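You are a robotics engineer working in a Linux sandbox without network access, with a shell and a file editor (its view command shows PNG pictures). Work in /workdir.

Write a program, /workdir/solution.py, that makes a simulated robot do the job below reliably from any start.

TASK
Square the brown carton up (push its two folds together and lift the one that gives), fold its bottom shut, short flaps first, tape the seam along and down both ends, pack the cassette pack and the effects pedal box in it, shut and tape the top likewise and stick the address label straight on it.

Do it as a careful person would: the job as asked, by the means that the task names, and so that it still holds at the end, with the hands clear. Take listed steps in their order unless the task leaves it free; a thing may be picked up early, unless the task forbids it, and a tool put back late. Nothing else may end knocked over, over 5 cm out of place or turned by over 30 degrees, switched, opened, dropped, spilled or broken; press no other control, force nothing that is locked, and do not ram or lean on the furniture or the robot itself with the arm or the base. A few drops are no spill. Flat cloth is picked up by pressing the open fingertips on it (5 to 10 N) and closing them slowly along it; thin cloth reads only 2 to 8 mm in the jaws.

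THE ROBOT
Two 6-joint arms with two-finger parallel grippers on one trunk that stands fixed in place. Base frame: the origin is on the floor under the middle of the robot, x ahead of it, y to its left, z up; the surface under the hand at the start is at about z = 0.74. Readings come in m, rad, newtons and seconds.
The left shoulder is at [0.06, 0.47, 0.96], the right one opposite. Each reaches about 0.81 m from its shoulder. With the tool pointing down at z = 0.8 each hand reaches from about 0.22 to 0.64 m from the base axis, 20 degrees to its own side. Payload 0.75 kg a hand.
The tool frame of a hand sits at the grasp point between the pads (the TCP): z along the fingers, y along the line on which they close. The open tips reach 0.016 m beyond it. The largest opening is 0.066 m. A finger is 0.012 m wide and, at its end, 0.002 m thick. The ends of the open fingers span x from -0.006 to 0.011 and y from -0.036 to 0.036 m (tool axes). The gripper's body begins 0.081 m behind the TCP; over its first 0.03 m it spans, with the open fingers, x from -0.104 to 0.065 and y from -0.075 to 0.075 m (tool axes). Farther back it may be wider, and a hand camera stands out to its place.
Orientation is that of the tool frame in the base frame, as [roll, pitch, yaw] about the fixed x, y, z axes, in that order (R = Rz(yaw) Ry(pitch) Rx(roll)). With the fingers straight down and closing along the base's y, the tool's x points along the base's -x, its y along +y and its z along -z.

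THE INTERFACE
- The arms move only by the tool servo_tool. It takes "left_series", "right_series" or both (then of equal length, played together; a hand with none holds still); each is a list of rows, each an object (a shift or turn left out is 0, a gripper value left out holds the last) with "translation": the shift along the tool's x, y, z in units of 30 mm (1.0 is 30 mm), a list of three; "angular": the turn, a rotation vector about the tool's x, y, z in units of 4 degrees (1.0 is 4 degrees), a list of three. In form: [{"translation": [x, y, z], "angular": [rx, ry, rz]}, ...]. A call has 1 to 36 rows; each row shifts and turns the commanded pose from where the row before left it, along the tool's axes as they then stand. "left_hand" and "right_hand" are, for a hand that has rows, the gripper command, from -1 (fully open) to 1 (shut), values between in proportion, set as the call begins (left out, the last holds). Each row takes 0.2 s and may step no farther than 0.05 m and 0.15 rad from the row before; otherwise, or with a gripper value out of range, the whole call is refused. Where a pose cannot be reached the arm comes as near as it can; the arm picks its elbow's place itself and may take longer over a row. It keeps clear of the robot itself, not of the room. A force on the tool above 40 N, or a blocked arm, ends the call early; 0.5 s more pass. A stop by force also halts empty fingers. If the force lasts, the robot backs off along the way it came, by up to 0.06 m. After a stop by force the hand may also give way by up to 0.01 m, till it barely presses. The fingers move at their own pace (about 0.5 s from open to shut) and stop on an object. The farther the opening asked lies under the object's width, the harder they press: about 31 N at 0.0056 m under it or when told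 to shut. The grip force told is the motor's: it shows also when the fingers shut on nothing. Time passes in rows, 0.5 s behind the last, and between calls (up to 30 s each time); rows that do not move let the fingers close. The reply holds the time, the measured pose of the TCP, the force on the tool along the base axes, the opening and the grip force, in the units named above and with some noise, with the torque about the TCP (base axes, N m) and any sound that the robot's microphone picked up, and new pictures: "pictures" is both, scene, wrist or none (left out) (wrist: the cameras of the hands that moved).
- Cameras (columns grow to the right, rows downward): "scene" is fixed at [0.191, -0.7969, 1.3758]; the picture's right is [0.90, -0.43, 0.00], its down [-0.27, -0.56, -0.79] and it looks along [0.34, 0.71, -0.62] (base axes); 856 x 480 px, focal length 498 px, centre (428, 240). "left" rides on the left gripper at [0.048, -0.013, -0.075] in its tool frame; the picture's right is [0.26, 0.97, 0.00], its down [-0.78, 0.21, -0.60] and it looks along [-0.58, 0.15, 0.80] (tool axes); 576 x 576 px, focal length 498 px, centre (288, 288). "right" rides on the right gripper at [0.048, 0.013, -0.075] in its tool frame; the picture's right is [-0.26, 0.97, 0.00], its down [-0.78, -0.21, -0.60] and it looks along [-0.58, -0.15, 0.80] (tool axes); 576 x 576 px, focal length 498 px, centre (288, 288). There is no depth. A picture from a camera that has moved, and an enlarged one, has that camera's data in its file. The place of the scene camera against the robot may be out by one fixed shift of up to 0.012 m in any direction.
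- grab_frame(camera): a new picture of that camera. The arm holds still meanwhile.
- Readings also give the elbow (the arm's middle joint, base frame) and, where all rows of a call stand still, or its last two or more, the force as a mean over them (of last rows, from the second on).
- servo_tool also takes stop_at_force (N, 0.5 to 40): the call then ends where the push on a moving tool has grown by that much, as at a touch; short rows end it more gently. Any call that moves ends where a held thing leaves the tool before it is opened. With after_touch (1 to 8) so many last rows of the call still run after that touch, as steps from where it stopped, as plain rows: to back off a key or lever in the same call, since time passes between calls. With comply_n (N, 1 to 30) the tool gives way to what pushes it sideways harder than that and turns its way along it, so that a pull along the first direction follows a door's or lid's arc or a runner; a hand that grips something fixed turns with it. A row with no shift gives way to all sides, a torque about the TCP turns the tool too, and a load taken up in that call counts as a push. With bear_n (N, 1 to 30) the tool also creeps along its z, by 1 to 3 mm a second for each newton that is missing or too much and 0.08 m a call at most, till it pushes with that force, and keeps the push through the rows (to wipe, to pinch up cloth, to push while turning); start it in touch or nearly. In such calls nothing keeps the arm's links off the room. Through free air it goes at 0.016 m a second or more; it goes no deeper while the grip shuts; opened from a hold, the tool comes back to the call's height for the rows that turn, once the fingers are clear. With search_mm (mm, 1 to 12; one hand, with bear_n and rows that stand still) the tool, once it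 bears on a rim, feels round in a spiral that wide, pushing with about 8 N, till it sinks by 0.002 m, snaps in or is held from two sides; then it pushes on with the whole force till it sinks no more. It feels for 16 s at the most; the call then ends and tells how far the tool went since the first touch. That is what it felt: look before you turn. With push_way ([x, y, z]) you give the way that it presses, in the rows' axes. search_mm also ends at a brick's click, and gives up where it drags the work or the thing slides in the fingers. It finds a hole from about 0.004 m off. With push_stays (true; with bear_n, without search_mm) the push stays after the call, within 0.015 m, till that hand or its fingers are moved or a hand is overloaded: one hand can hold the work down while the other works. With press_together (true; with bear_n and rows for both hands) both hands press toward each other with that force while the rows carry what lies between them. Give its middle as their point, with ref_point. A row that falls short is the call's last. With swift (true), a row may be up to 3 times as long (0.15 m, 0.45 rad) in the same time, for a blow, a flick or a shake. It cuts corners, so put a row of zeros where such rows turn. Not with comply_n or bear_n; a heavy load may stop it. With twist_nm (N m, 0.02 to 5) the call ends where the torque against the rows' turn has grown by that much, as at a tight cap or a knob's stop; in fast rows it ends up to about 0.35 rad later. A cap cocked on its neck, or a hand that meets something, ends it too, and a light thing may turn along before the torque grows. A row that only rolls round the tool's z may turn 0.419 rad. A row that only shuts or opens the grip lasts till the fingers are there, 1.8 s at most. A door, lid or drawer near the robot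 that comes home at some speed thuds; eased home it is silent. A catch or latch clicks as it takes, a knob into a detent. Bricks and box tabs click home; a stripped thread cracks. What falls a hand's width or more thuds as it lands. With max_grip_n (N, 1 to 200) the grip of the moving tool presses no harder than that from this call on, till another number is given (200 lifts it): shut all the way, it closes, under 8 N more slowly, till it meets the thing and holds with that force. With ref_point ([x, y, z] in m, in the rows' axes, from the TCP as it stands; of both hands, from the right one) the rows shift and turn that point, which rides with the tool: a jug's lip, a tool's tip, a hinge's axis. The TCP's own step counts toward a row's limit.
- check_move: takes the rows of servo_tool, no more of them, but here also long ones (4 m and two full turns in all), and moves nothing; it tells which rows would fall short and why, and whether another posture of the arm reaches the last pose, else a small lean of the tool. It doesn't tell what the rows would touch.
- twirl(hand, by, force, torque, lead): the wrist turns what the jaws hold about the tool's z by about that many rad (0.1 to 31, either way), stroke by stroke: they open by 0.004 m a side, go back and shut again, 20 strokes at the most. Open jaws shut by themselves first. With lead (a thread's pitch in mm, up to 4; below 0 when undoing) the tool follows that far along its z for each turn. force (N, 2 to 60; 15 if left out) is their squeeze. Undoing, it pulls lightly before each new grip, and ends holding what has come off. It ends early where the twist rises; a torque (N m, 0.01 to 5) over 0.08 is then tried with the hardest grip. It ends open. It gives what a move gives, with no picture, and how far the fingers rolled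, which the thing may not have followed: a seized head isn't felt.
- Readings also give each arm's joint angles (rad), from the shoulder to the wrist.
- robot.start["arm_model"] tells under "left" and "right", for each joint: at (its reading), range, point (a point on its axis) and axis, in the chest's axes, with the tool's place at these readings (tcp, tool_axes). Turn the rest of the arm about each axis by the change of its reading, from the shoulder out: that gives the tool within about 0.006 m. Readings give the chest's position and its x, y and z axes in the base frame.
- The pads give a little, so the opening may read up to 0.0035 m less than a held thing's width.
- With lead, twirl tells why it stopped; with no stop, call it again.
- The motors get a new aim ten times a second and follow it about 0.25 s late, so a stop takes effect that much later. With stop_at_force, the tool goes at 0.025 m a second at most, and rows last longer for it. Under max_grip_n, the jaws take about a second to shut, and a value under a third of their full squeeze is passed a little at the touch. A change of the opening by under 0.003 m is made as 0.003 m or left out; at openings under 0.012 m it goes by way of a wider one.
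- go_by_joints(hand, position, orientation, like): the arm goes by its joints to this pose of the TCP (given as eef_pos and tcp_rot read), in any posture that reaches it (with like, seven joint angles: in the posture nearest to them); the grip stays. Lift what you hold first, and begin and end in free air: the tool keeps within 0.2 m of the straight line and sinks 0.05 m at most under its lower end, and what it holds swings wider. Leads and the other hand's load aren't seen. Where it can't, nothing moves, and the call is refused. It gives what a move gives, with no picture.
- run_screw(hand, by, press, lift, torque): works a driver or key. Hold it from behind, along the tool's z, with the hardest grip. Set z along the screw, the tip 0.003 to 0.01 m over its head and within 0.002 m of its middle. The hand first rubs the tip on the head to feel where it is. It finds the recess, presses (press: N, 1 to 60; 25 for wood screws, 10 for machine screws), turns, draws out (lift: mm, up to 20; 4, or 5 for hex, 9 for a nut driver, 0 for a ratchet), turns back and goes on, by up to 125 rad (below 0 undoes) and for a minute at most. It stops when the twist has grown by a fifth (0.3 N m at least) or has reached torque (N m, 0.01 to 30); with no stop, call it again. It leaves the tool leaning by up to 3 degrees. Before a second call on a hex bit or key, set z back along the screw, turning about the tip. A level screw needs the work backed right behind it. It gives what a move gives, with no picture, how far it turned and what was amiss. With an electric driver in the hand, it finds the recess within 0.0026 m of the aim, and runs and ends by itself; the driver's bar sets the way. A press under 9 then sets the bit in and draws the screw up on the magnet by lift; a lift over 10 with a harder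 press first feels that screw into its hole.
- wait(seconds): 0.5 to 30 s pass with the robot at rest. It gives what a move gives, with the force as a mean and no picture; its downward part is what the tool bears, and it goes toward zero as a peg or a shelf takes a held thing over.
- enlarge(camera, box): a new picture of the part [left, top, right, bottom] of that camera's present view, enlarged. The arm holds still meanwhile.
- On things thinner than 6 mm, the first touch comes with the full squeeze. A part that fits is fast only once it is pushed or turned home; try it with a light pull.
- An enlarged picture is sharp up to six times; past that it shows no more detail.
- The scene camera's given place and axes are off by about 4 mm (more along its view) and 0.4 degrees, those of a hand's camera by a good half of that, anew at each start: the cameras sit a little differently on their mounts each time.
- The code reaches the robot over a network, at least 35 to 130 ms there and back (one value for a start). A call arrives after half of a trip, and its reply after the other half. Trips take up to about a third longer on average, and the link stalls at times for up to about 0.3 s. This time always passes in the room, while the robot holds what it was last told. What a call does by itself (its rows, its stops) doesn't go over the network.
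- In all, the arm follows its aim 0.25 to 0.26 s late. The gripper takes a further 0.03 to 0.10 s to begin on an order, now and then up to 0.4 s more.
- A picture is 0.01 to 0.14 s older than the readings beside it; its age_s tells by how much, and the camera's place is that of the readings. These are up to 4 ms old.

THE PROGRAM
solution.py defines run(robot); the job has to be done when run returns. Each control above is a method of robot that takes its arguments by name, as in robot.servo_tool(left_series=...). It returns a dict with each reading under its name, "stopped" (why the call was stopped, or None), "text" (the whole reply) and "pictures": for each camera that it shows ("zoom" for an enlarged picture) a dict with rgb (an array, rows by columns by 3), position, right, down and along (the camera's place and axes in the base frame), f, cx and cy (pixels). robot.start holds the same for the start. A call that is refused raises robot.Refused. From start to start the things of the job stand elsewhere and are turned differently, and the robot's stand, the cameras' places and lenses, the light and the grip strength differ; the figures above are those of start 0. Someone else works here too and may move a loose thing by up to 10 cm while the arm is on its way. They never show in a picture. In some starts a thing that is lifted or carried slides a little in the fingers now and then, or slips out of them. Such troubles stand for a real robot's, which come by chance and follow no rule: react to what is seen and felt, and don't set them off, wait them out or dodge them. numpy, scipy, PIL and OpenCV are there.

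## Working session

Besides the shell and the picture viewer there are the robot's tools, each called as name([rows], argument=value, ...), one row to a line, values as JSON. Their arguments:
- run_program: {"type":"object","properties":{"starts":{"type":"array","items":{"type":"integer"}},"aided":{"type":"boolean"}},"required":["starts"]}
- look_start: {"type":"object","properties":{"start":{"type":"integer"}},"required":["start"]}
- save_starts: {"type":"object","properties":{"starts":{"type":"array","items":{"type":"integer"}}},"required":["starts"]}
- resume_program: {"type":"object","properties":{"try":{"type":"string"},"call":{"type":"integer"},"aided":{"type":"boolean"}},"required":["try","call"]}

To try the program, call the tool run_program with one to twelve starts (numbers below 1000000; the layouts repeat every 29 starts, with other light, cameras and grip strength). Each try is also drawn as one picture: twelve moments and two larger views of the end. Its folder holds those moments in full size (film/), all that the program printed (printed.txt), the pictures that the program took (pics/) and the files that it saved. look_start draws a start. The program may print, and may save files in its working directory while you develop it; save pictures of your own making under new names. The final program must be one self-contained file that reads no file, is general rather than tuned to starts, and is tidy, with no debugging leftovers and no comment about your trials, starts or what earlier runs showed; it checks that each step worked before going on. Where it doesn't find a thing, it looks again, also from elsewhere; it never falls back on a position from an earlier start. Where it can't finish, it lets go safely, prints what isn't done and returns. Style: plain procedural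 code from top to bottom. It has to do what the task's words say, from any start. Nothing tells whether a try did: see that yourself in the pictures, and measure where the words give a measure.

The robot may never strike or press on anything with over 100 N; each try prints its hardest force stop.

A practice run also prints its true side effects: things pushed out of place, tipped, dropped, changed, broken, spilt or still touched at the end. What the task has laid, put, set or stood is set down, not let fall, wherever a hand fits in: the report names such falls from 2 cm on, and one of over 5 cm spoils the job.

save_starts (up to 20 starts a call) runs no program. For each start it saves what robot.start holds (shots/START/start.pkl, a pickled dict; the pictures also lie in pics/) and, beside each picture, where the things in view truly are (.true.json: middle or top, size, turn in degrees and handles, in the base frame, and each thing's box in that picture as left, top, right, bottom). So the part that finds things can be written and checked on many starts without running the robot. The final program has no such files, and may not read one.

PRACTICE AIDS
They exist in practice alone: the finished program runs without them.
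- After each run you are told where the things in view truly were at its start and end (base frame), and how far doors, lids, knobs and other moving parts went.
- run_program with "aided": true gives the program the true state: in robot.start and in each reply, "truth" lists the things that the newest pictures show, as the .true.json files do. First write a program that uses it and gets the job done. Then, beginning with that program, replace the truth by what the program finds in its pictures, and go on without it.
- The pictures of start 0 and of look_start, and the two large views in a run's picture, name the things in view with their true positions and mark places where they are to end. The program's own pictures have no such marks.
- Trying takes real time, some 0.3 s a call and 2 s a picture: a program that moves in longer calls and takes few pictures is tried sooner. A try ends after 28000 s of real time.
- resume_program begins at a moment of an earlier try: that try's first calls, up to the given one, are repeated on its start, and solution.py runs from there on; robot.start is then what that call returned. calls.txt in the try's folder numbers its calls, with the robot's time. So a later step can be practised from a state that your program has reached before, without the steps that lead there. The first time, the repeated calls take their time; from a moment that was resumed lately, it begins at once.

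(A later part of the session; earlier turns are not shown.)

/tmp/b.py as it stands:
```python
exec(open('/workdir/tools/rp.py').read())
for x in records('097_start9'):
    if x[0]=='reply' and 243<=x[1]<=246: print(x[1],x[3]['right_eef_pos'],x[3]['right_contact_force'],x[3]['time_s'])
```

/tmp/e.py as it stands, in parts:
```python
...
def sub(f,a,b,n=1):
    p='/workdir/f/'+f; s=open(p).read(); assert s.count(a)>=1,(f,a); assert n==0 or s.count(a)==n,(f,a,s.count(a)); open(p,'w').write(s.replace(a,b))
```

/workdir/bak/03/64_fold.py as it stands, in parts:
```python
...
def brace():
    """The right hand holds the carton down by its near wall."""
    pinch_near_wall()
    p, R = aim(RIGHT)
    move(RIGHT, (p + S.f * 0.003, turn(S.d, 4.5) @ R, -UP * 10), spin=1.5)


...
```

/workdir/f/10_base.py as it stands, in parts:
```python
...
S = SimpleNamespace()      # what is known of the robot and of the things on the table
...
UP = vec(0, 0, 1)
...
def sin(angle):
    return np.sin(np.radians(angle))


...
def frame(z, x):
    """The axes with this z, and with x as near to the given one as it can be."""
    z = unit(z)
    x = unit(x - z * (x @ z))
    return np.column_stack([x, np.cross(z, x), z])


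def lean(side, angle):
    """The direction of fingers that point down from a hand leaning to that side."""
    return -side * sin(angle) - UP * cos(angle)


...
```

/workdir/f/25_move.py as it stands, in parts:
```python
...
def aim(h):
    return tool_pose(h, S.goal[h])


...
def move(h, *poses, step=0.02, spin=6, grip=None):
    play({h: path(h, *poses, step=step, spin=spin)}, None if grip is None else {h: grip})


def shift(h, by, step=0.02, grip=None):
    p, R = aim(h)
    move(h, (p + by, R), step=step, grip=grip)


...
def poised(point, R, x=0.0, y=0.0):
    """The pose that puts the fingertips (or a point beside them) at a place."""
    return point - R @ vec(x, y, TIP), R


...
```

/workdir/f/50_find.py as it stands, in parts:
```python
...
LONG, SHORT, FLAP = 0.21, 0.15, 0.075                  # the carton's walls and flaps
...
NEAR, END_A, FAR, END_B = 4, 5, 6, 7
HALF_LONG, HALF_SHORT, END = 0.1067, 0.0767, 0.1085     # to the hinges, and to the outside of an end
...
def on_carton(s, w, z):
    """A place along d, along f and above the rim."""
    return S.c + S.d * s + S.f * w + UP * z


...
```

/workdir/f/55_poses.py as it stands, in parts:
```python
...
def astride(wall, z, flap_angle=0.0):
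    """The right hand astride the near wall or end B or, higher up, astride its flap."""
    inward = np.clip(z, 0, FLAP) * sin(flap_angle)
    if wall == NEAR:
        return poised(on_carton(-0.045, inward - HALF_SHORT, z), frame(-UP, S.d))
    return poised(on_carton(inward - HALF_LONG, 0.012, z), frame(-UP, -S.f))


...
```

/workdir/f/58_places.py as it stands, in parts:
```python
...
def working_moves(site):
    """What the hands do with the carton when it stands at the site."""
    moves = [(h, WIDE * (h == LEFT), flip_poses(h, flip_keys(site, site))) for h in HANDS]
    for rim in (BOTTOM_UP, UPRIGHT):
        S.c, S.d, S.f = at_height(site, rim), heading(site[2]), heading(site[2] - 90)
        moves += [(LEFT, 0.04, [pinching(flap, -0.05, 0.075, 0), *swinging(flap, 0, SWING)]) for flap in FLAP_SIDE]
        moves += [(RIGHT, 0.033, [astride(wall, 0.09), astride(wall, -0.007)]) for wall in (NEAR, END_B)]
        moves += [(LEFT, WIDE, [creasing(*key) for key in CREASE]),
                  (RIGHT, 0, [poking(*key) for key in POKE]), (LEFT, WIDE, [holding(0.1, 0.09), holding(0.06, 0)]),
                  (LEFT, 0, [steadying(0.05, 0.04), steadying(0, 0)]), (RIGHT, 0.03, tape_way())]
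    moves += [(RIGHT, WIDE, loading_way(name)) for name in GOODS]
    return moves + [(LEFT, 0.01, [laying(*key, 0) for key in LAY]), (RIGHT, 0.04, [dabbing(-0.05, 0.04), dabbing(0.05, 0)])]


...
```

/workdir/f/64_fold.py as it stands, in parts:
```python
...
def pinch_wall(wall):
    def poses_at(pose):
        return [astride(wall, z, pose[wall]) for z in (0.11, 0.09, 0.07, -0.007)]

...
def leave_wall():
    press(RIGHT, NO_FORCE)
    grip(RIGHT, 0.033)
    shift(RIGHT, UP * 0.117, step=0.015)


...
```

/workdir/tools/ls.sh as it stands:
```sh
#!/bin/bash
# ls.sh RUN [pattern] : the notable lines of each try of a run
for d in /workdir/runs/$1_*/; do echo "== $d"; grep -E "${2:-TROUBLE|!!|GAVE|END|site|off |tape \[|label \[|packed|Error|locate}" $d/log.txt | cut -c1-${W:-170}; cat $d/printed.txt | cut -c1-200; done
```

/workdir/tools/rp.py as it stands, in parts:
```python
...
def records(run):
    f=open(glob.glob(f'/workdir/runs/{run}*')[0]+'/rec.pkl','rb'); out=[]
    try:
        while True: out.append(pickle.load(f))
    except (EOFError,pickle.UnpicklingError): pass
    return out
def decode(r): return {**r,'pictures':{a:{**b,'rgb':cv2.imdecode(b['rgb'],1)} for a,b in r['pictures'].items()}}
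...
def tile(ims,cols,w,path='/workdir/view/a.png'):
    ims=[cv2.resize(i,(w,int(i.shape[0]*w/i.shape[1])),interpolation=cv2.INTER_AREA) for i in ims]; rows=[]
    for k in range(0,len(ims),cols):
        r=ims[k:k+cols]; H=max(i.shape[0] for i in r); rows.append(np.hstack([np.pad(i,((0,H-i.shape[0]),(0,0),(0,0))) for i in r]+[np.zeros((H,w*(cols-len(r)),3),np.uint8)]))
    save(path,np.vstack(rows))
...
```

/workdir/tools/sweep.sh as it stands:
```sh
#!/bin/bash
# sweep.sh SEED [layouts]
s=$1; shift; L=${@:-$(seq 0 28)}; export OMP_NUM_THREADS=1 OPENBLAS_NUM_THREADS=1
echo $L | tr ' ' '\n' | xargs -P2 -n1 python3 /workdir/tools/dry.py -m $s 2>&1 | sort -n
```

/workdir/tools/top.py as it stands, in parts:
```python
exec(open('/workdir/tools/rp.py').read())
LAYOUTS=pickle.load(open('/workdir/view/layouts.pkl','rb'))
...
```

```bash
cd /workdir; cat > /tmp/e4.py <<'E'
exec(open('/workdir/tools/e.py').read())
sub('55_poses.py','''    inward = np.clip(z, 0, FLAP) * sin(flap_angle)
    if wall == NEAR:
        return poised(on_carton(-0.045, inward - HALF_SHORT, z), frame(-UP, S.d))
    return poised(on_carton(inward - HALF_LONG, 0.012, z), frame(-UP, -S.f))
''','''    inward, slant = np.clip(z, 0, FLAP) * sin(flap_angle), 200 * max(z - 0.05, 0)
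    if wall == NEAR:
        return poised(on_carton(-0.045, inward - HALF_SHORT, z), frame(-UP, S.d))
    return poised(on_carton(inward - HALF_LONG, 0.012, z), frame(lean(-S.f, slant), -S.f))
''')
sub('55_poses.py','''astride its flap."""''','''astride its flap. It leans to reach high."""''')
sub('58_places.py',"[astride(wall, 0.09), astride(wall, -0.007)]","[astride(wall, z) for z in (0.11, 0.05, -0.007)]")
sub('64_fold.py',"(0.11, 0.09, 0.07, -0.007)","(0.11, 0.09, 0.05, -0.007)")
sub('64_fold.py','''    shift(RIGHT, UP * 0.117, step=0.015)
''','''    p, R = aim(RIGHT)
    move(RIGHT, (p + UP * 0.057, R), (p + UP * 0.117, frame(lean(R[:, 0], 12), R[:, 0])), step=0.015)
''')
E
python3 /tmp/e4.py; tools/sweep.sh 0 5 16; ./b.py
```

```text
5 [  0.46  -0.15 130.  ] 26s effl effl casl | arm=-6@run_tape:l slack=3@take_label:l | 
16 [  0.44   -0.165 130.   ] 18s effl casl | trunk=6@turn_over:l arm=-6@run_tape:l | 
```

run_program(starts=[30,42,74,78], aided=true)

```text
start 30: the program ran to its end; ended at 1518 s after 843 calls; force stops 0; side effects: none; picture: runs/111_start30/film.png
truly, at the start (base frame, m): cassette pack middle [0.419, -0.007, 0.775], turned 141.0 degrees; brown carton inside top [0.403, -0.275, 0.818], turned -16.0 degrees; effects pedal box middle [0.598, -0.044, 0.764], turned -58.0 degrees; address label middle [0.543, 0.196, 0.815], turned -116.0 degrees; brown carton left bottom flap middle [0.363, -0.306, 0.748], turned to 0.0 degrees (shut 90.0, open 0.0); brown carton front bottom flap middle [0.391, -0.318, 0.742], turned to 0.0 degrees (shut 90.0, open 0.0); brown carton left wall middle [0.386, -0.224, 0.748], turned to 2.0 degrees (shut 90.0, open 0.0); brown carton left top flap middle [0.41, -0.142, 0.748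], turned to 0.0 degrees (shut 90.0, open 0.0); label feeder middle [0.567, 0.185, 0.777], turned -116.0 degrees; brown carton front top flap middle [0.44, -0.147, 0.742], turned to 0.0 degrees (shut 90.0, open 0.0); brown carton back bottom flap middle [0.535, -0.359, 0.751], turned to 0.0 degrees (shut 90.0, open 0.0); brown carton back wall middle [0.559, -0.274, 0.751], turned to 178.0 degrees (shut 90.0, open 0.0); red tape gun middle [0.531, -0.492, 0.769], turned 15.0 degrees; brown carton back top flap middle [0.584, -0.188, 0.751], turned to 0.0 degrees (shut 90.0, open 0.0)
truly, at the end (base frame, m): brown carton middle [0.387, -0.201, 0.792], turned 128.0 degrees; address label middle [0.421, -0.175, 0.845], turned -142.0 degrees; red tape gun middle [0.529, -0.495, 0.769], turned 14.0 degrees; label feeder middle [0.567, 0.185, 0.777], turned -116.0 degrees; brown carton left top flap middle [0.489, -0.207, 0.839], turned to 89.9 degrees (shut 90.0, open 0.0); brown carton left wall middle [0.513, -0.236, 0.792], turned to 89.2 degrees (shut 90.0, open 0.0); brown carton front top flap middle [0.417, -0.177, 0.843], turned to 90.2 degrees (shut 90.0, open 0.0)
truly, parts that move: brown carton left bottom flap turns from 90 (shut) to 0 (open) degrees: 0 at the start, -0.2 to 104.1 on the way, 89.7 at the end; brown carton front bottom flap turns from 90 (shut) to 0 (open) degrees: 0 at the start, -1.5 to 90.3 on the way, 90 at the end; brown carton left wall turns from 90 (shut) to 0 (open) degrees: 2 at the start, 2 to 132.3 on the way, 89.2 at the end; brown carton left top flap turns from 90 (shut) to 0 (open) degrees: 0 at the start, 0 to 103.2 on the way, 89.9 at the end; brown carton front top flap turns from 90 (shut) to 0 (open) degrees: 0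 at the start, -0.2 to 90.3 on the way, 90.2 at the end; brown carton back bottom flap turns from 90 (shut) to 0 (open) degrees: 0 at the start, -0.1 to 90.4 on the way, 90 at the end; brown carton back wall turns from 90 (shut) to 0 (open) degrees: 178 at the start, 47.7 to 178 on the way, 90.8 at the end; brown carton back top flap turns from 90 (shut) to 0 (open) degrees: 0 at the start, -1.5 to 90.4 on the way, 90.2 at the end
Trying again, since a place is out of reach of the left hand.
Trying again, since a place is out of reach of the left hand.
The carton is packed, taped and labelled.

start 42: the program ran to its end; ended at 1412 s after 821 calls; force stops 0; side effects: none; picture: runs/111_start42/film.png
truly, at the start (base frame, m): brown carton middle [0.345, -0.143, 0.742], turned -95.0 degrees; cassette pack middle [0.518, 0.017, 0.775], turned -8.0 degrees; brown carton inside top [0.301, -0.14, 0.818], turned -95.0 degrees; effects pedal box middle [0.327, 0.18, 0.764], turned -27.0 degrees; address label middle [0.47, 0.14, 0.815], turned -90.0 degrees; brown carton left bottom flap middle [0.263, -0.106, 0.748], turned to 0.0 degrees (shut 90.0, open 0.0); brown carton left wall middle [0.348, -0.113, 0.748], turned to 2.0 degrees (shut 90.0, open 0.0); label feeder middle [0.496, 0.14, 0.777], turned -90.0 degrees; brown carton front bottom flap middle [0.257, -0.136, 0.742], turned to 0.0 degrees (shut 90.0, open 0.0); brown carton back wall middle [0.333, -0.293, 0.751], turned to 178.0 degrees (shut 90.0, open 0.0); brown carton back bottom flap middle [0.244, -0.286, 0.751], turned to 0.0 degrees (shut 90.0, open 0.0); brown carton left top flap middle [0.432, -0.12, 0.748], turned to 0.0 degrees (shut 90.0, open 0.0); brown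 carton front top flap middle [0.434, -0.151, 0.742], turned to 0.0 degrees (shut 90.0, open 0.0); brown carton back top flap middle [0.421, -0.3, 0.751], turned to 0.0 degrees (shut 90.0, open 0.0)
truly, at the end (base frame, m): brown carton middle [0.381, -0.202, 0.792], turned 126.0 degrees; address label middle [0.393, 0.255, 0.74], turned -64.0 degrees; red tape gun middle [0.38, -0.585, 0.769], turned 16.0 degrees; brown carton front top flap middle [0.412, -0.179, 0.843], turned to 90.2 degrees (shut 90.0, open 0.0); brown carton left top flap middle [0.482, -0.211, 0.839], turned to 90.0 degrees (shut 90.0, open 0.0); brown carton left wall middle [0.505, -0.242, 0.792], turned to 89.1 degrees (shut 90.0, open 0.0); label feeder middle [0.497, 0.139, 0.777], turned -90.0 degrees; brown carton back top flap middle [0.473, -0.132, 0.843], turned to 90.3 degrees (shut 90.0, open 0.0)
truly, parts that move: brown carton left bottom flap turns from 90 (shut) to 0 (open) degrees: 0 at the start, 0 to 108.9 on the way, 89.7 at the end; brown carton left wall turns from 90 (shut) to 0 (open) degrees: 2 at the start, 2 to 132.6 on the way, 89.1 at the end; brown carton front bottom flap turns from 90 (shut) to 0 (open) degrees: 0 at the start, -0.4 to 90.4 on the way, 90 at the end; brown carton back wall turns from 90 (shut) to 0 (open) degrees: 178 at the start, 47.4 to 178 on the way, 90.9 at the end; brown carton back bottom flap turns from 90 (shut) to 0 (open) degrees: 0 at the start, -0.2 to 90.4 on the way, 90 at the end; brown carton left top flap turns from 90 (shut) to 0 (open) degrees: 0 at the start, 0 to 107.2 on the way, 90 at the end; brown carton front top flap turns from 90 (shut) to 0 (open) degrees: 0 at the start, -1.5 to 90.3 on the way, 90.2 at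 the end; brown carton back top flap turns from 90 (shut) to 0 (open) degrees: 0 at the start, -0.4 to 90.4 on the way, 90.3 at the end
Trying again, since the label is still on its feeder.
Trying again, since the label is not where it was.
Trying again, since the label is still on its feeder.
Stopped, since the label is still on its feeder. Not done: sticking the label on.

start 74: the program ran to its end; ended at 996 s after 575 calls; force stops 0; side effects: none; picture: runs/111_start74/film.png
truly, at the start (base frame, m): cassette pack middle [0.603, 0.185, 0.775], turned -106.0 degrees; brown carton inside top [0.493, -0.147, 0.818], turned -121.0 degrees; effects pedal box middle [0.376, 0.123, 0.764], turned 49.0 degrees; address label middle [0.509, 0.039, 0.815], turned -99.0 degrees; label feeder middle [0.535, 0.035, 0.777], turned -99.0 degrees; brown carton back bottom flap middle [0.377, -0.253, 0.751], turned to 0.0 degrees (shut 90.0, open 0.0); brown carton front bottom flap middle [0.455, -0.124, 0.742], turned to 0.0 degrees (shut 90.0, open 0.0); brown carton left bottom flap middle [0.474, -0.101, 0.748], turned to 0.0 degrees (shut 90.0, open 0.0); brown carton back wall middle [0.453, -0.299, 0.751], turned to 178.0 degrees (shut 90.0, open 0.0); brown carton left wall middle [0.547, -0.145, 0.748], turned to 2.0 degrees (shut 90.0, open 0.0); brown carton back top flap middle [0.529, -0.345, 0.751], turned to 0.0 degrees (shut 90.0, open 0.0)
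truly, at the end (base frame, m): brown carton middle [0.376, -0.218, 0.792], turned 127.0 degrees; cassette pack middle [0.662, 0.16, 0.775], turned -106.0 degrees; brown carton inside top [0.437, -0.172, 0.748], turned 127.0 degrees; effects pedal box middle [0.481, -0.207, 0.771], turned 40.0 degrees; address label middle [0.509, 0.039, 0.815], turned -99.0 degrees; red tape gun middle [0.546, -0.63, 0.769], turned 5.0 degrees
truly, parts that move: brown carton back bottom flap turns from 90 (shut) to 0 (open) degrees: 0 at the start, -2.8 to 90.3 on the way, 90.2 at the end; brown carton front bottom flap turns from 90 (shut) to 0 (open) degrees: 0 at the start, -0.2 to 90.3 on the way, 90.2 at the end; brown carton left bottom flap turns from 90 (shut) to 0 (open) degrees: 0 at the start, 0 to 109.1 on the way, 89.9 at the end; brown carton back wall turns from 90 (shut) to 0 (open) degrees: 178 at the start, 45 to 178 on the way, 92.1 at the end; brown carton left wall turns from 90 (shut) to 0 (open) degrees: 2 at the start, 2 to 135 on the way, 87.9 at the end; brown carton back top flap turns from 90 (shut) to 0 (open) degrees: 0 at the start, 0 to 1.1 on the way, 1 at the end; brown carton front top flap turns from 90 (shut) to 0 (open) degrees: 0 at the start, -0.2 to 1 on the way, 0.8 at the end; brown carton left top flap turns from 90 (shut) to 0 (open) degrees: 0 at the start, 0 to 0 on the way, 0 at the end
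Trying again, since the tape gun is not where it was.
Trying again, since the long flaps do not lie flat.
Trying again, since the long flaps do not lie flat.
Trying again, since the long flaps do not lie flat.
Trying again, since the left hand missed the cassette pack.
Trying again, since the cassette pack is out of reach.
Trying again, since the cassette pack is out of reach.
Stopped, since the cassette pack is out of reach. Not done: packing the goods, shutting and taping the top, sticking the label on.

start 78: the program ran to its end; ended at 1293 s after 742 calls; force stops 0; side effects: none; picture: runs/111_start78/film.png
truly, at the start (base frame, m): brown carton middle [0.41, -0.121, 0.742], turned -75.0 degrees; cassette pack middle [0.416, 0.067, 0.775], turned -4.0 degrees; brown carton inside top [0.367, -0.133, 0.818], turned -75.0 degrees; effects pedal box middle [0.382, 0.193, 0.764], turned 47.0 degrees; address label middle [0.561, 0.03, 0.815], turned -85.0 degrees; brown carton left bottom flap middle [0.32, -0.114, 0.748], turned to 0.0 degrees (shut 90.0, open 0.0); brown carton front bottom flap middle [0.324, -0.144, 0.742], turned to 0.0 degrees (shut 90.0, open 0.0); brown carton left wall middle [0.402, -0.092, 0.748], turned to 2.0 degrees (shut 90.0, open 0.0); brown carton back bottom flap middle [0.363, -0.289, 0.751], turned to 0.0 degrees (shut 90.0, open 0.0); brown carton back wall middle [0.449, -0.266, 0.751], turned to 178.0 degrees (shut 90.0, open 0.0); brown carton left top flap middle [0.484, -0.07, 0.748], turned to 0.0 degrees (shut 90.0, open 0.0); brown carton front top flap middle [0.496, -0.098, 0.742], turned to 0.0 degrees (shut 90.0, open 0.0); label feeder middle [0.586, 0.032, 0.777], turned -85.0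 degrees; brown carton back top flap middle [0.535, -0.243, 0.751], turned to 0.0 degrees (shut 90.0, open 0.0)
truly, at the end (base frame, m): brown carton middle [0.385, -0.203, 0.792], turned 126.0 degrees; address label middle [0.424, -0.18, 0.845], turned -143.0 degrees; red tape gun middle [0.432, -0.553, 0.769], turned 8.0 degrees
truly, parts that move: brown carton left bottom flap turns from 90 (shut) to 0 (open) degrees: 0 at the start, 0 to 110.6 on the way, 89.7 at the end; brown carton front bottom flap turns from 90 (shut) to 0 (open) degrees: 0 at the start, -0.2 to 90.4 on the way, 90 at the end; brown carton left wall turns from 90 (shut) to 0 (open) degrees: 2 at the start, 2 to 132.3 on the way, 89.3 at the end; brown carton back bottom flap turns from 90 (shut) to 0 (open) degrees: 0 at the start, 0 to 90.3 on the way, 90 at the end; brown carton back wall turns from 90 (shut) to 0 (open) degrees: 178 at the start, 47.7 to 178 on the way, 90.7 at the end; brown carton left top flap turns from 90 (shut) to 0 (open) degrees: 0 at the start, 0 to 112.6 on the way, 90 at the end; brown carton front top flap turns from 90 (shut) to 0 (open) degrees: 0 at the start, -0.6 to 90.3 on the way, 90.3 at the end; brown carton back top flap turns from 90 (shut) to 0 (open) degrees: 0 at the start, 0 to 90.4 on the way, 90.3 at the end
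The carton is packed, taped and labelled.
```

```bash
cd /workdir; tools/ls.sh 111 "TROUBLE|!!.*(force|reach|block)|GAVE|END|off |tape \[|label \[|packed|Error|skew|psi" | grep -v "^Trying\|^The carton" | cut -c1-150 | awk '!/psi/ || (c++%5==1)'
```

```text
== /workdir/runs/111_start30/
[132]   off [ 0.3 -0.   0.5  0.  -1.  -3.6] [-0.   0.3 -0.1  0.8 -1.4  0.3]
[205]    TROUBLE a place is out of reach of the left hand ['pin_lower_flap:2022', 'reach_for:1843', 'approach:527']
[239]    TROUBLE a place is out of reach of the left hand ['pin_lower_flap:2022', 'reach_for:1843', 'approach:527']
[445]       gun psi 39.8 [142.  32. 117.] q0.26 err [ 6.  3. -2.]
[505]        tape [1. 1. 1.]
[575]        packed 1.0
[617]        packed 1.0
[738]       gun psi 43.6 [135.  33. 126.] q0.29 err [ 4.  3. -1.]
[798]        tape [1. 1. 1.]
[799]       see label [  0.545   0.198 153.31 ] err [ 2.1  2.1 -0.7] q0.63
[799]       skew 7.5
[804]       see label [  0.546   0.198 154.079] err [2.5 2.1 0.1] q0.43
[843]        label [ -0.303 -34.468  -0.216]
[843] END cpu 260
== /workdir/runs/111_start42/
[125]   off [-0.2 -0.1 -0.   0.7 -1.   3. ] [ 0.5  0.1 -0.4 -1.4 -0.5  5.1]
[351]       gun psi 50.5 [124.  33. 139.] q0.33 err [ 2. -1.  2.]
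[412]        tape [1. 1. 1.]
[486]        packed 1.0
[533]        packed 1.0
[644]       gun psi 46.4 [131.  34. 134.] q0.30 err [ 2. -1.  2.]
[713]        tape [1. 1. 1.]
[714]       see label [  0.475   0.14  179.506] err [ 4.6 -0.2 -0.5] q0.67
[714]       skew -45.0
[720]       see label [  0.474   0.14  180.427] err [ 3.9 -0.3  0.4] q0.65
[729]   TROUBLE the label is still on its feeder ['take_label:2433']
[753]       see label [  0.468   0.138 171.339] err [ 96.5 -56.2 -19.7] q0.24
[753]       skew -37.5
[762]       see label [ 0.381  0.239 26.681] err [ -11.7  -15.7 -179.3] q0.40
[762]   TROUBLE the label is not where it was ['take_label:2422', 'reach_for:1849']
[770]       see label [ 0.385  0.244 25.692] err [ -8.  -11.2 179.7] q0.31
[770]       skew 37.5
[777]       see label [ 0.384  0.24  25.831] err [ -8.6 -14.8 179.8] q0.43
[789]   TROUBLE the label is still on its feeder ['take_label:2433']
[797]       see label [ 0.385  0.244 26.617] err [  -7.9  -11.3 -179.4] q0.31
[797]       skew 30.0
[803]       see label [ 0.385  0.244 25.947] err [ -7.8 -11.2 179.9] q0.23
[816]   TROUBLE the label is still on its feeder ['take_label:2433']
[816] GAVE 
[821] END cpu 191
Stopped, since the label is still on its feeder. Not done: sticking the label on.
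== /workdir/runs/111_start74/
[122]   off [ 2.2 -0.4 -0.  -3.6  2.6  2.3] [-0.5  0.1 -0.4  3.3 -1.6 -1.5]
[309]      TROUBLE the tape gun is not where it was ['pick:1868', 'reach_for:1849']
[328]     TROUBLE the long flaps do not lie flat ['hold_shut:2232']
[348]     TROUBLE the long flaps do not lie flat ['hold_shut:2232']
[366]     TROUBLE the long flaps do not lie flat ['hold_shut:2232']
[401]       gun psi 52.1 [122.  36. 146.] q0.32 err [5. 8. 3.]
[466]        tape [1. 1. 1.]
[482]   !! servo_tool  left hand out of reach, approached as far as the arm can: row 7 (row 7: the arm would meet the robot's body; short by 0.005 m a
[538]        packed 1.0
[552]      TROUBLE the left hand missed the cassette pack ['pick:1872', 'close_on:1862']
[563]    TROUBLE the cassette pack is out of reach ['bring_near:2379', 'new_place:2621', 'new_place:1797']
[568]    TROUBLE the cassette pack is out of reach ['bring_near:2379', 'new_place:2621', 'new_place:1797']
[573]    TROUBLE the cassette pack is out of reach ['bring_near:2379', 'new_place:2621', 'new_place:1797']
[573] GAVE 
[575] END cpu 176
Stopped, since the cassette pack is out of reach. Not done: packing the goods, shutting and taping the top, sticking the label on.
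== /workdir/runs/111_start78/
[118]   off [-1.3  0.1 -0.3  4.1  1.   1.2] [ 0.1 -0.3  0.1  0.2  0.4 -1.2]
[343]       gun psi 50.9 [123.  33. 139.] q0.32 err [-3.  1.  3.]
[407]        tape [1. 1. 1.]
[477]        packed 1.0
[523]        packed 1.0
[631]       gun psi 51.1 [121.  33. 137.] q0.33 err [-3.  1.  3.]
[696]        tape [1. 1. 1.]
[697]       see label [   0.56     0.032 -174.83 ] err [-0.9  1.7  0.2] q0.64
[697]       skew -37.5
[703]       see label [   0.56     0.031 -174.75 ] err [-1.2  1.4  0.2] q0.60
[742]        label [ -3.233 -34.16    0.145]
[742] END cpu 158
```

View /workdir/runs/111_start30/film.png

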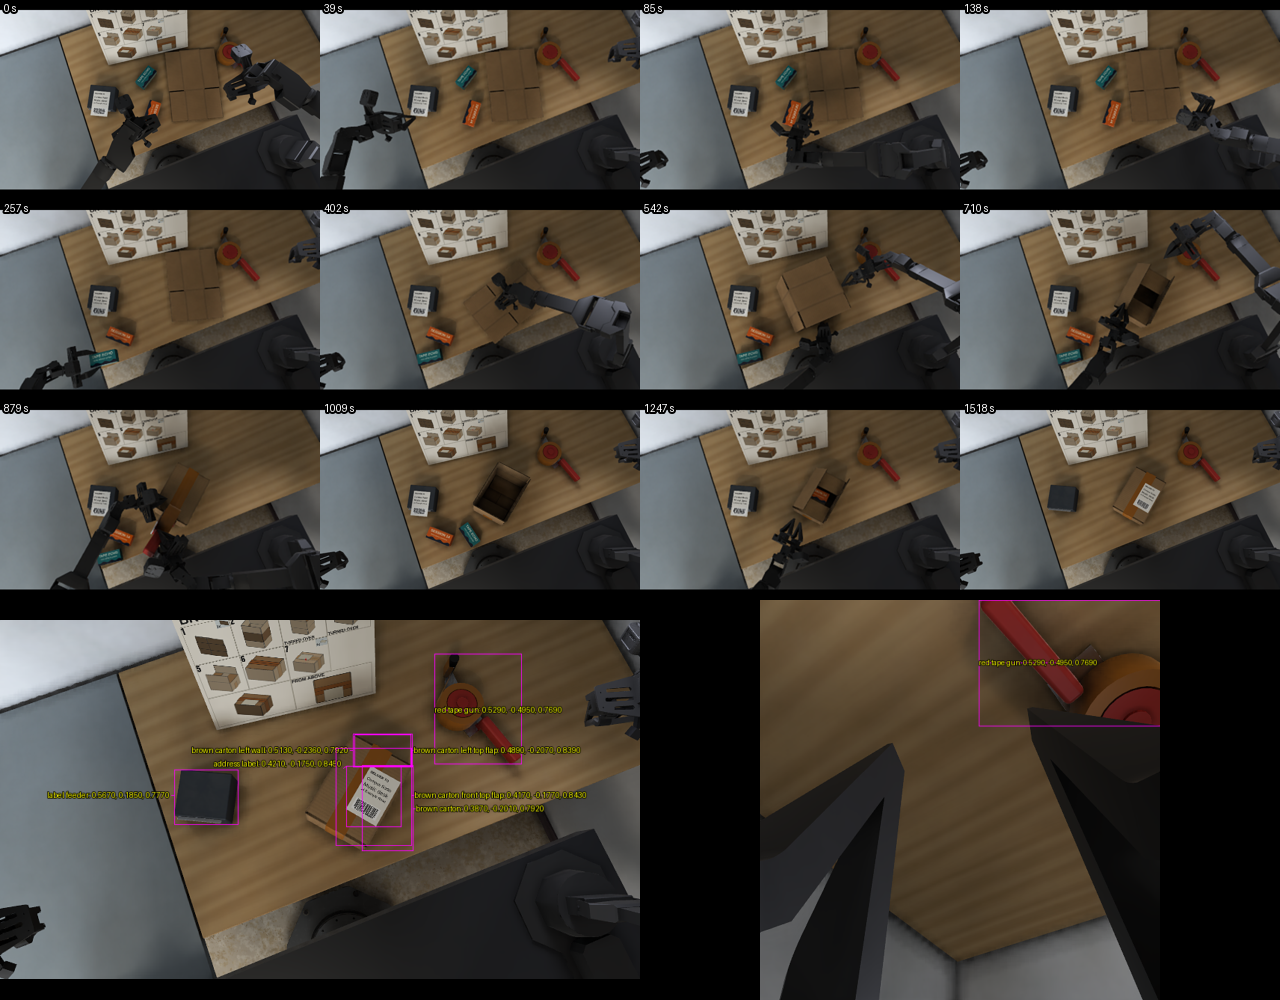

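```bash
cd /workdir; sed -n '/lay_out/,/lift_fold/p' runs/111_start30/log.txt | grep -v "cassette\|effects" | cut -c1-130 | head -50; echo; sed -n '/label_carton/,/\[75[0-9]\]/p' runs/111_start42/verbose.txt | cut -c1-150 | head -40
```

```text
[135]   > lay_out
[135]       place eff None 11 [  0.409   0.188 -58.279]
[135]       place cas None 26 [ 0.375  0.167 47.934]
[154]       place eff None 7 [ 0.306  0.247 82.688]
[180]       see carton [  0.42   -0.231 -15.817] err [4.6 1.3 0.2] q0.30
[185]       see carton [  0.365  -0.129 -32.479] err [3.6 1.8 0.5] q0.31
[189]       see carton [  0.365  -0.13  -32.682] err [3.6 1.2 0.3] q0.31
[194]       see carton [  0.373  -0.127 -52.582] err [3.1 2.  0.4] q0.32
[198]       see carton [  0.374  -0.127 -52.518] err [3.8 1.7 0.5] q0.31
[203]       see carton [  0.389  -0.126 -62.308] err [3.8 2.3 0.7] q0.33
[205]   > pin_lower_flap
[205]    TROUBLE a place is out of reach of the left hand ['pin_lower_flap:2022', 'reach_for:1843', 'approach:527']
[205]  > let_go
[207]  > check_table
[209]       see carton [  0.389  -0.126 -62.301] err [3.6 1.7 0.7] q0.34
[209]  > square_up
[209]   > lay_out
[214]       see carton [  0.389  -0.127 -62.174] err [3.9 1.3 0.8] q0.31
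[219]       see carton [  0.383  -0.123 -67.682] err [3.2 1.5 0.3] q0.32
[223]       see carton [  0.383  -0.123 -67.364] err [3.3 1.5 0.6] q0.31
[228]       see carton [  0.402  -0.116 -72.884] err [3.2 1.6 0.1] q0.32
[232]       see carton [  0.402  -0.117 -72.737] err [3.  1.3 0.3] q0.30
[237]       see carton [  0.419  -0.107 -77.265] err [ 3.   2.1 -0.3] q0.29
[239]   > pin_lower_flap
[239]    TROUBLE a place is out of reach of the left hand ['pin_lower_flap:2022', 'reach_for:1843', 'approach:527']
[239]  > let_go
[241]  > check_table
[243]       see carton [  0.42   -0.106 -77.081] err [ 3.6  2.6 -0.1] q0.32
[243]  > square_up
[243]   > lay_out
[248]       see carton [  0.419  -0.107 -77.13 ] err [ 3.4  1.8 -0.1] q0.31
[253]       see carton [  0.439  -0.098 -81.826] err [2.7 1.9 0.2] q0.30
[257]       see carton [  0.439  -0.098 -82.033] err [ 3.4  1.6 -0. ] q0.30
[262]       see carton [  0.44   -0.098 -82.084] err [ 2.5  2.4 -0.1] q0.29
[266]       see carton [  0.439  -0.098 -82.164] err [ 2.4  1.8 -0.2] q0.29
[271]       see carton [  0.453  -0.09  -86.815] err [2.  0.9 0.2] q0.29
[273]   > pin_lower_flap
[279]       see carton [  0.454  -0.09  -86.606] err [2.5 1.  0.4] q0.31
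[282]       feel left [0. 0. 2.] lag [ 1.7 -0.4 -0.1]
[287]   > lift_fold

[713] > label_carton
[713]  > take_label
[713]   > look_again label
[714]       see label [  0.475   0.14  179.506] err [ 4.6 -0.2 -0.5] q0.67
[714]       skew -45.0
[715]     approach 529 l [0.322 0.064 0.94 ] lag [-0.8  2.  -0.6] F [0. 0. 0.] [-2.  2.  1.] w 29.6
[718]   > look_again label left
[720]       see label [  0.474   0.14  180.427] err [ 3.9 -0.3  0.4] q0.65
[721]     take_label 2424 l [0.388 0.149 0.818] lag [ 0.7  1.1 -0.2] F [0. 0. 0.] [-2.  1.  4.] w 29.6
[722]     settle 464 l [0.389 0.149 0.818] lag [ 0.4  1.3 -0. ] F [0. 0. 0.] [-4.  1.  2.] w 29.6
[723]     take_label 2426 l [0.418 0.151 0.817] lag [1.  0.  0.8] F [0. 0. 0.] [-4.  2.  3.] w 29.6
[724]     take_label 2427 l [0.42  0.149 0.824] lag [-1.   1.6 -5.9] F [0. 0. 0.] [-10.   8.  13.] w 0.4
[725]     take_label 2428 l [0.311 0.151 0.858] lag [-1.8 -1.3  0.1] F [0. 0. 0.] [ 2. -2. -6.] w 0.4
[726]     take_label 2429 l [0.308 0.151 0.956] lag [ 0.7 -0.8  2.3] F [0. 0. 0.] [ 0.  1. -4.] w 0.4
[726]   > look_at_carton
[727]       carton [ 0.446 -0.157] [126.   1.  90.  90.  90.  90.] q0.22 err [ 3. -1.] 0 z0.792 tilt90 lw89 f90 l90 b90 r101
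[728]     bring 538 l [ 0.402 -0.136  0.96 ] lag [ 1.3 -1.9 -0.8] F [0. 0. 0.] [-7.  6. -0.] w 0.4
[729]   TROUBLE the label is still on its feeder ['take_label:2433']
[729]  > let_go
[730]     let_go 1935 l [ 0.402 -0.136  0.959] lag [ 0.2 -0.3  1.2] F [0. 0. 0.] [ 8. -9. -3.] w 0.4
[731]     let_go 1935 r [ 0.53  -0.373  0.96 ] lag [-0.1  0.1  0. ] F [0. 0. 0.] [-4.  2.  0.] w 65.9
[732]   refused go_by_joints it found no way there; nothing moved
[735]   refused go_by_joints it found no way there; nothing moved
[741]  > check_table
[742]   > look_at_carton
[743]       carton [ 0.446 -0.157] [126.   1.  90.  90.  90.  90.] q0.21 err [ 3. -0.] 0 z0.792 tilt90 lw89 f90 l90 b90 rNone
[743]  > take_label
[743]   > look_again label
[744]    > locate label
[748]     view_from 1178 r [ 0.367 -0.444  1.031] lag [0.1 0.5 0.1] F [0. 0. 0.] [-4. -2. -2.] w 65.9
[752]     view_from 1178 l [0.379 0.23  1.03 ] lag [-0.7  0.5  6. ] F [0. 0. 0.] [ 3. -1.  0.] w 65.9
```

```bash
cd /workdir; cat > tools/pics.py <<'E'
# pics.py RUN from to [cols] [width]
exec(open('/workdir/tools/rp.py').read())
a=sys.argv; ims=[]
for x in records(a[1]):
    if x[0]=='reply' and int(a[2])<=x[1]<=int(a[3]) and x[3]['pictures']:
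        for k,p in decode(x[3])['pictures'].items():
            im=np.ascontiguousarray(p['rgb']); cv2.putText(im,f'{x[1]} {k}',(5,30),0,1,(255,255,0),2); ims.append(im)
tile(ims,int(a[4]) if len(a)>4 else 3,int(a[5]) if len(a)>5 else 440)
E
python3 tools/pics.py 111_start42 714 753
```

```text
(no output)
```

View /workdir/view/a.png

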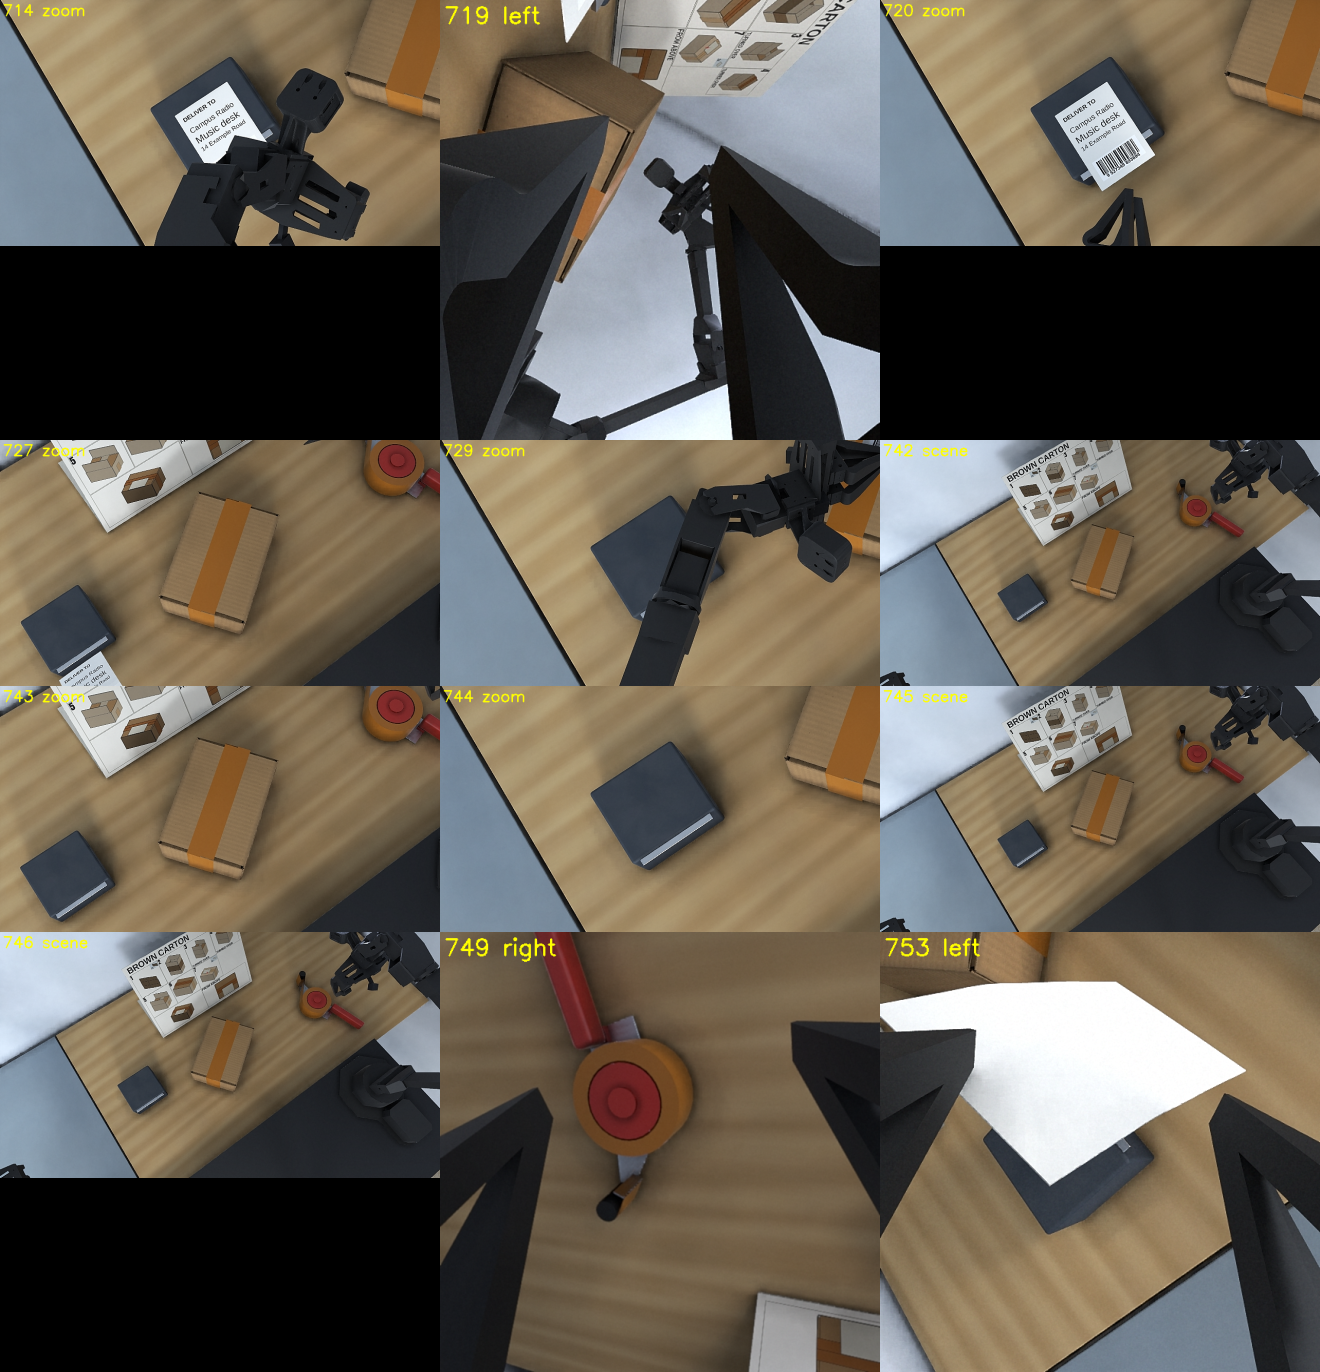

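```bash
cd /workdir; grep -h -A1 "take_label 24[0-9]*.*w 29\|take_label 24[0-9]*.*w 30" runs/111_start{30,78}/verbose.txt | grep "w 0" | cut -c1-130; sed -n '/tape_seam/,/run_tape/p' runs/111_start74/log.txt | grep "see\|carton \[\|TROU" | cut -c1-140 | head -24; grep "hold_shut.*-15" runs/111_start74/verbose.txt | cut -c1-140;  sed -n '/pack cassette/,/\[563\]/p' runs/111_start74/verbose.txt | cut -c1-140 | head -24; python3 tools/pics.py 111_start74 538 562 4 360
```

```text
[808]     take_label 2427 l [0.492 0.223 0.822] lag [-0.8 -1.  -2.8] F [0. 0. 0.] [-17.   9.  13.] w 0.3
[707]     take_label 2427 l [0.504 0.035 0.825] lag [-1.2  1.1 -7.3] F [0. 0. 0.] [-10.   9.  11.] w 0.2
[299]       carton [ 0.433 -0.166] [128.  -2.  45. 100.  44.  89.] q0.33 err [2. 9.] 1 z0.866 tilt90 lw88 f43 l88 b43 r101
[304]       carton [ 0.433 -0.165] [128.  -2.  87. 101.  95.  90.] q0.29 err [1. 9.] 1 z0.866 tilt90 lw88 f90 l90 b90 r101
[309]       see tape gun [ 0.556 -0.622  6.837] err [9.7 6.8 0.8] q0.21
[309]      TROUBLE the tape gun is not where it was ['pick:1868', 'reach_for:1849']
[318]       carton [ 0.433 -0.166] [128.  -2.  56.  94.  53.  88.] q0.33 err [2. 8.] 1 z0.866 tilt90 lwNone fNone lNone bNone rNone
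[323]       carton [ 0.433 -0.166] [128.  -2.  54.  92.  54.  90.] q0.34 err [1. 8.] 1 z0.866 tilt90 lw88 f52 l89 b53 r101
[328]       carton [ 0.432 -0.165] [128.  -2.  66.  94.  93.  90.] q0.29 err [1. 9.] 1 z0.866 tilt90 lw88 f90 l90 b90 r101
[328]     TROUBLE the long flaps do not lie flat ['hold_shut:2232']
[335]       carton [ 0.433 -0.166] [128.  -3.  56.  95.  54.  89.] q0.34 err [2. 9.] 1 z0.866 tilt90 lwNone fNone lNone bNone rNone
[340]       carton [ 0.433 -0.165] [128.  -2.  54.  95.  54.  90.] q0.35 err [2. 9.] 1 z0.866 tilt90 lw88 f53 l89 b53 r101
[348]       carton [ 0.433 -0.165] [128.  -2.  66.  97.  93.  89.] q0.30 err [3. 9.] 1 z0.866 tilt90 lw88 f90 l90 b90 r101
[348]     TROUBLE the long flaps do not lie flat ['hold_shut:2232']
[355]       carton [ 0.434 -0.166] [128.  -2.  56.  96.  54.  89.] q0.34 err [3. 8.] 1 z0.866 tilt90 lwNone fNone lNone bNone rNone
[360]       carton [ 0.433 -0.166] [128.  -2.  55.  96.  55.  90.] q0.35 err [2. 8.] 1 z0.866 tilt90 lw88 f53 l89 b53 r101
[366]       carton [ 0.433 -0.165] [128.  -2.  65.  94.  94.  91.] q0.31 err [2. 9.] 1 z0.866 tilt90 lw88 f90 l90 b90 r101
[366]     TROUBLE the long flaps do not lie flat ['hold_shut:2232']
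[374]       carton [ 0.433 -0.166] [128.  -2.  55.  95.  54.  93.] q0.33 err [2. 8.] 1 z0.866 tilt90 lwNone fNone lNone bNone rNone
[379]       carton [ 0.433 -0.165] [128.  -2.  54.  95.  55.  90.] q0.35 err [2. 8.] 1 z0.866 tilt90 lw88 f53 l89 b53 r101
[384]       carton [ 0.433 -0.165] [128.  -2.  87.  95.  95.  89.] q0.27 err [2. 8.] 1 z0.866 tilt90 lw88 f90 l90 b90 r101
[389]       see tape gun [ 0.556 -0.622  6.71 ] err [10.2  6.6  0.7] q0.30
[303]     hold_shut 2228 l [ 0.393 -0.109  0.936] lag [-0.9 -5.  -0.7] F [  0.   0. -15.] [ 0. -3. 17.] w 49.9
[327]     hold_shut 2228 l [ 0.393 -0.111  0.936] lag [-1.4 -3.4 -0.8] F [  0.   0. -15.] [ 2. -5. 17.] w 49.9
[347]     hold_shut 2228 l [ 0.394 -0.111  0.936] lag [-1.7 -3.3 -1. ] F [  0.   0. -15.] [ 0. -2. 17.] w 49.9
[365]     hold_shut 2228 l [ 0.393 -0.112  0.936] lag [-1.3 -2.  -0.8] F [  0.   0. -15.] [ 2. -5. 16.] w 49.9
[383]     hold_shut 2228 l [ 0.392 -0.111  0.936] lag [ 0.  -2.7 -0.6] F [  0.   0. -15.] [ 2. -5. 15.] w 49.9
[538]  > pack cassette pack
[538]   > look_again cassette pack
[539]       see cassette [   0.603    0.195 -105.474] err [-0.5 10.4  0.5] q0.38
[539]   > recentre
[539]   > bring_near cassette pack
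[539]       place cas loading_worth 15 [ 0.396  0.077 54.227]
[539]    > carry cassette pack
[539]     > pick left cassette pack 0.066 0.0525
[540]     approach 529 l [0.394 0.471 1.043] lag [ 2.5 -1.1 -1.5] F [0. 0. 0.] [1. 1. 0.] w 65.8
[542]      > look_again cassette pack left
[544]       see cassette [   0.602    0.195 -105.274] err [-1.   9.6  0.7] q0.38
[545]     pick 1869 l [0.603 0.196 0.835] lag [-1.5 -1.  -5.5] F [0. 0. 0.] [ 2. -2.  7.] w 66.0
[546]     settle 464 l [0.603 0.196 0.836] lag [-1.5 -1.  -5.6] F [0. 0. 0.] [ 1. -0.  9.] w 65.8
[547]     settle 471 l [0.604 0.196 0.835] lag [-1.7 -0.9 -5.5] F [0. 0. 0.] [-10.   8.   8.] w 66.0
[548]     settle 471 l [0.604 0.195 0.835] lag [-2.  -0.7 -5.1] F [0. 0. 0.] [-10.   6.  13.] w 66.0
[549]     settle 471 l [0.604 0.195 0.835] lag [-1.9 -0.6 -4.7] F [0. 0. 0.] [-3.  4. 18.] w 65.8
[550]     pick 1871 l [0.611 0.19  0.835] lag [-10.1   4.7 -40.1] F [0. 0. 0.] [-9.  6. 36.] w 66.0
[551]     close_on 1859 l [0.609 0.187 0.824] lag [ -7.9   8.3 -29.7] F [0. 0. 0.] [-4.  2. 28.] w 0.0
[552]     close_on 1861 l [0.607 0.186 0.815] lag [ -5.7   8.4 -20.4] F [0. 0. 0.] [-5.  1. 20.] w 66.0
[552]      TROUBLE the left hand missed the cassette pack ['pick:1872', 'close_on:1862']
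[552]  > let_go
[553]     let_go 1935 l [0.609 0.183 0.819] lag [-1.5  4.  -4.2] F [0. 0. 0.] [ 2. -1.  0.] w 66.0
[554]     let_go 1935 r [ 0.336 -0.659  1.042] lag [ 0.4 -0.  -0.1] F [0. 0. 0.] [ 5. -2.  1.] w 65.8
[555]     let_go 1949 l [0.609 0.182 0.819] lag [-1.5  4.2 -4.2] F [0. 0. 0.] [ 2. -1.  0.] w 66.0
```

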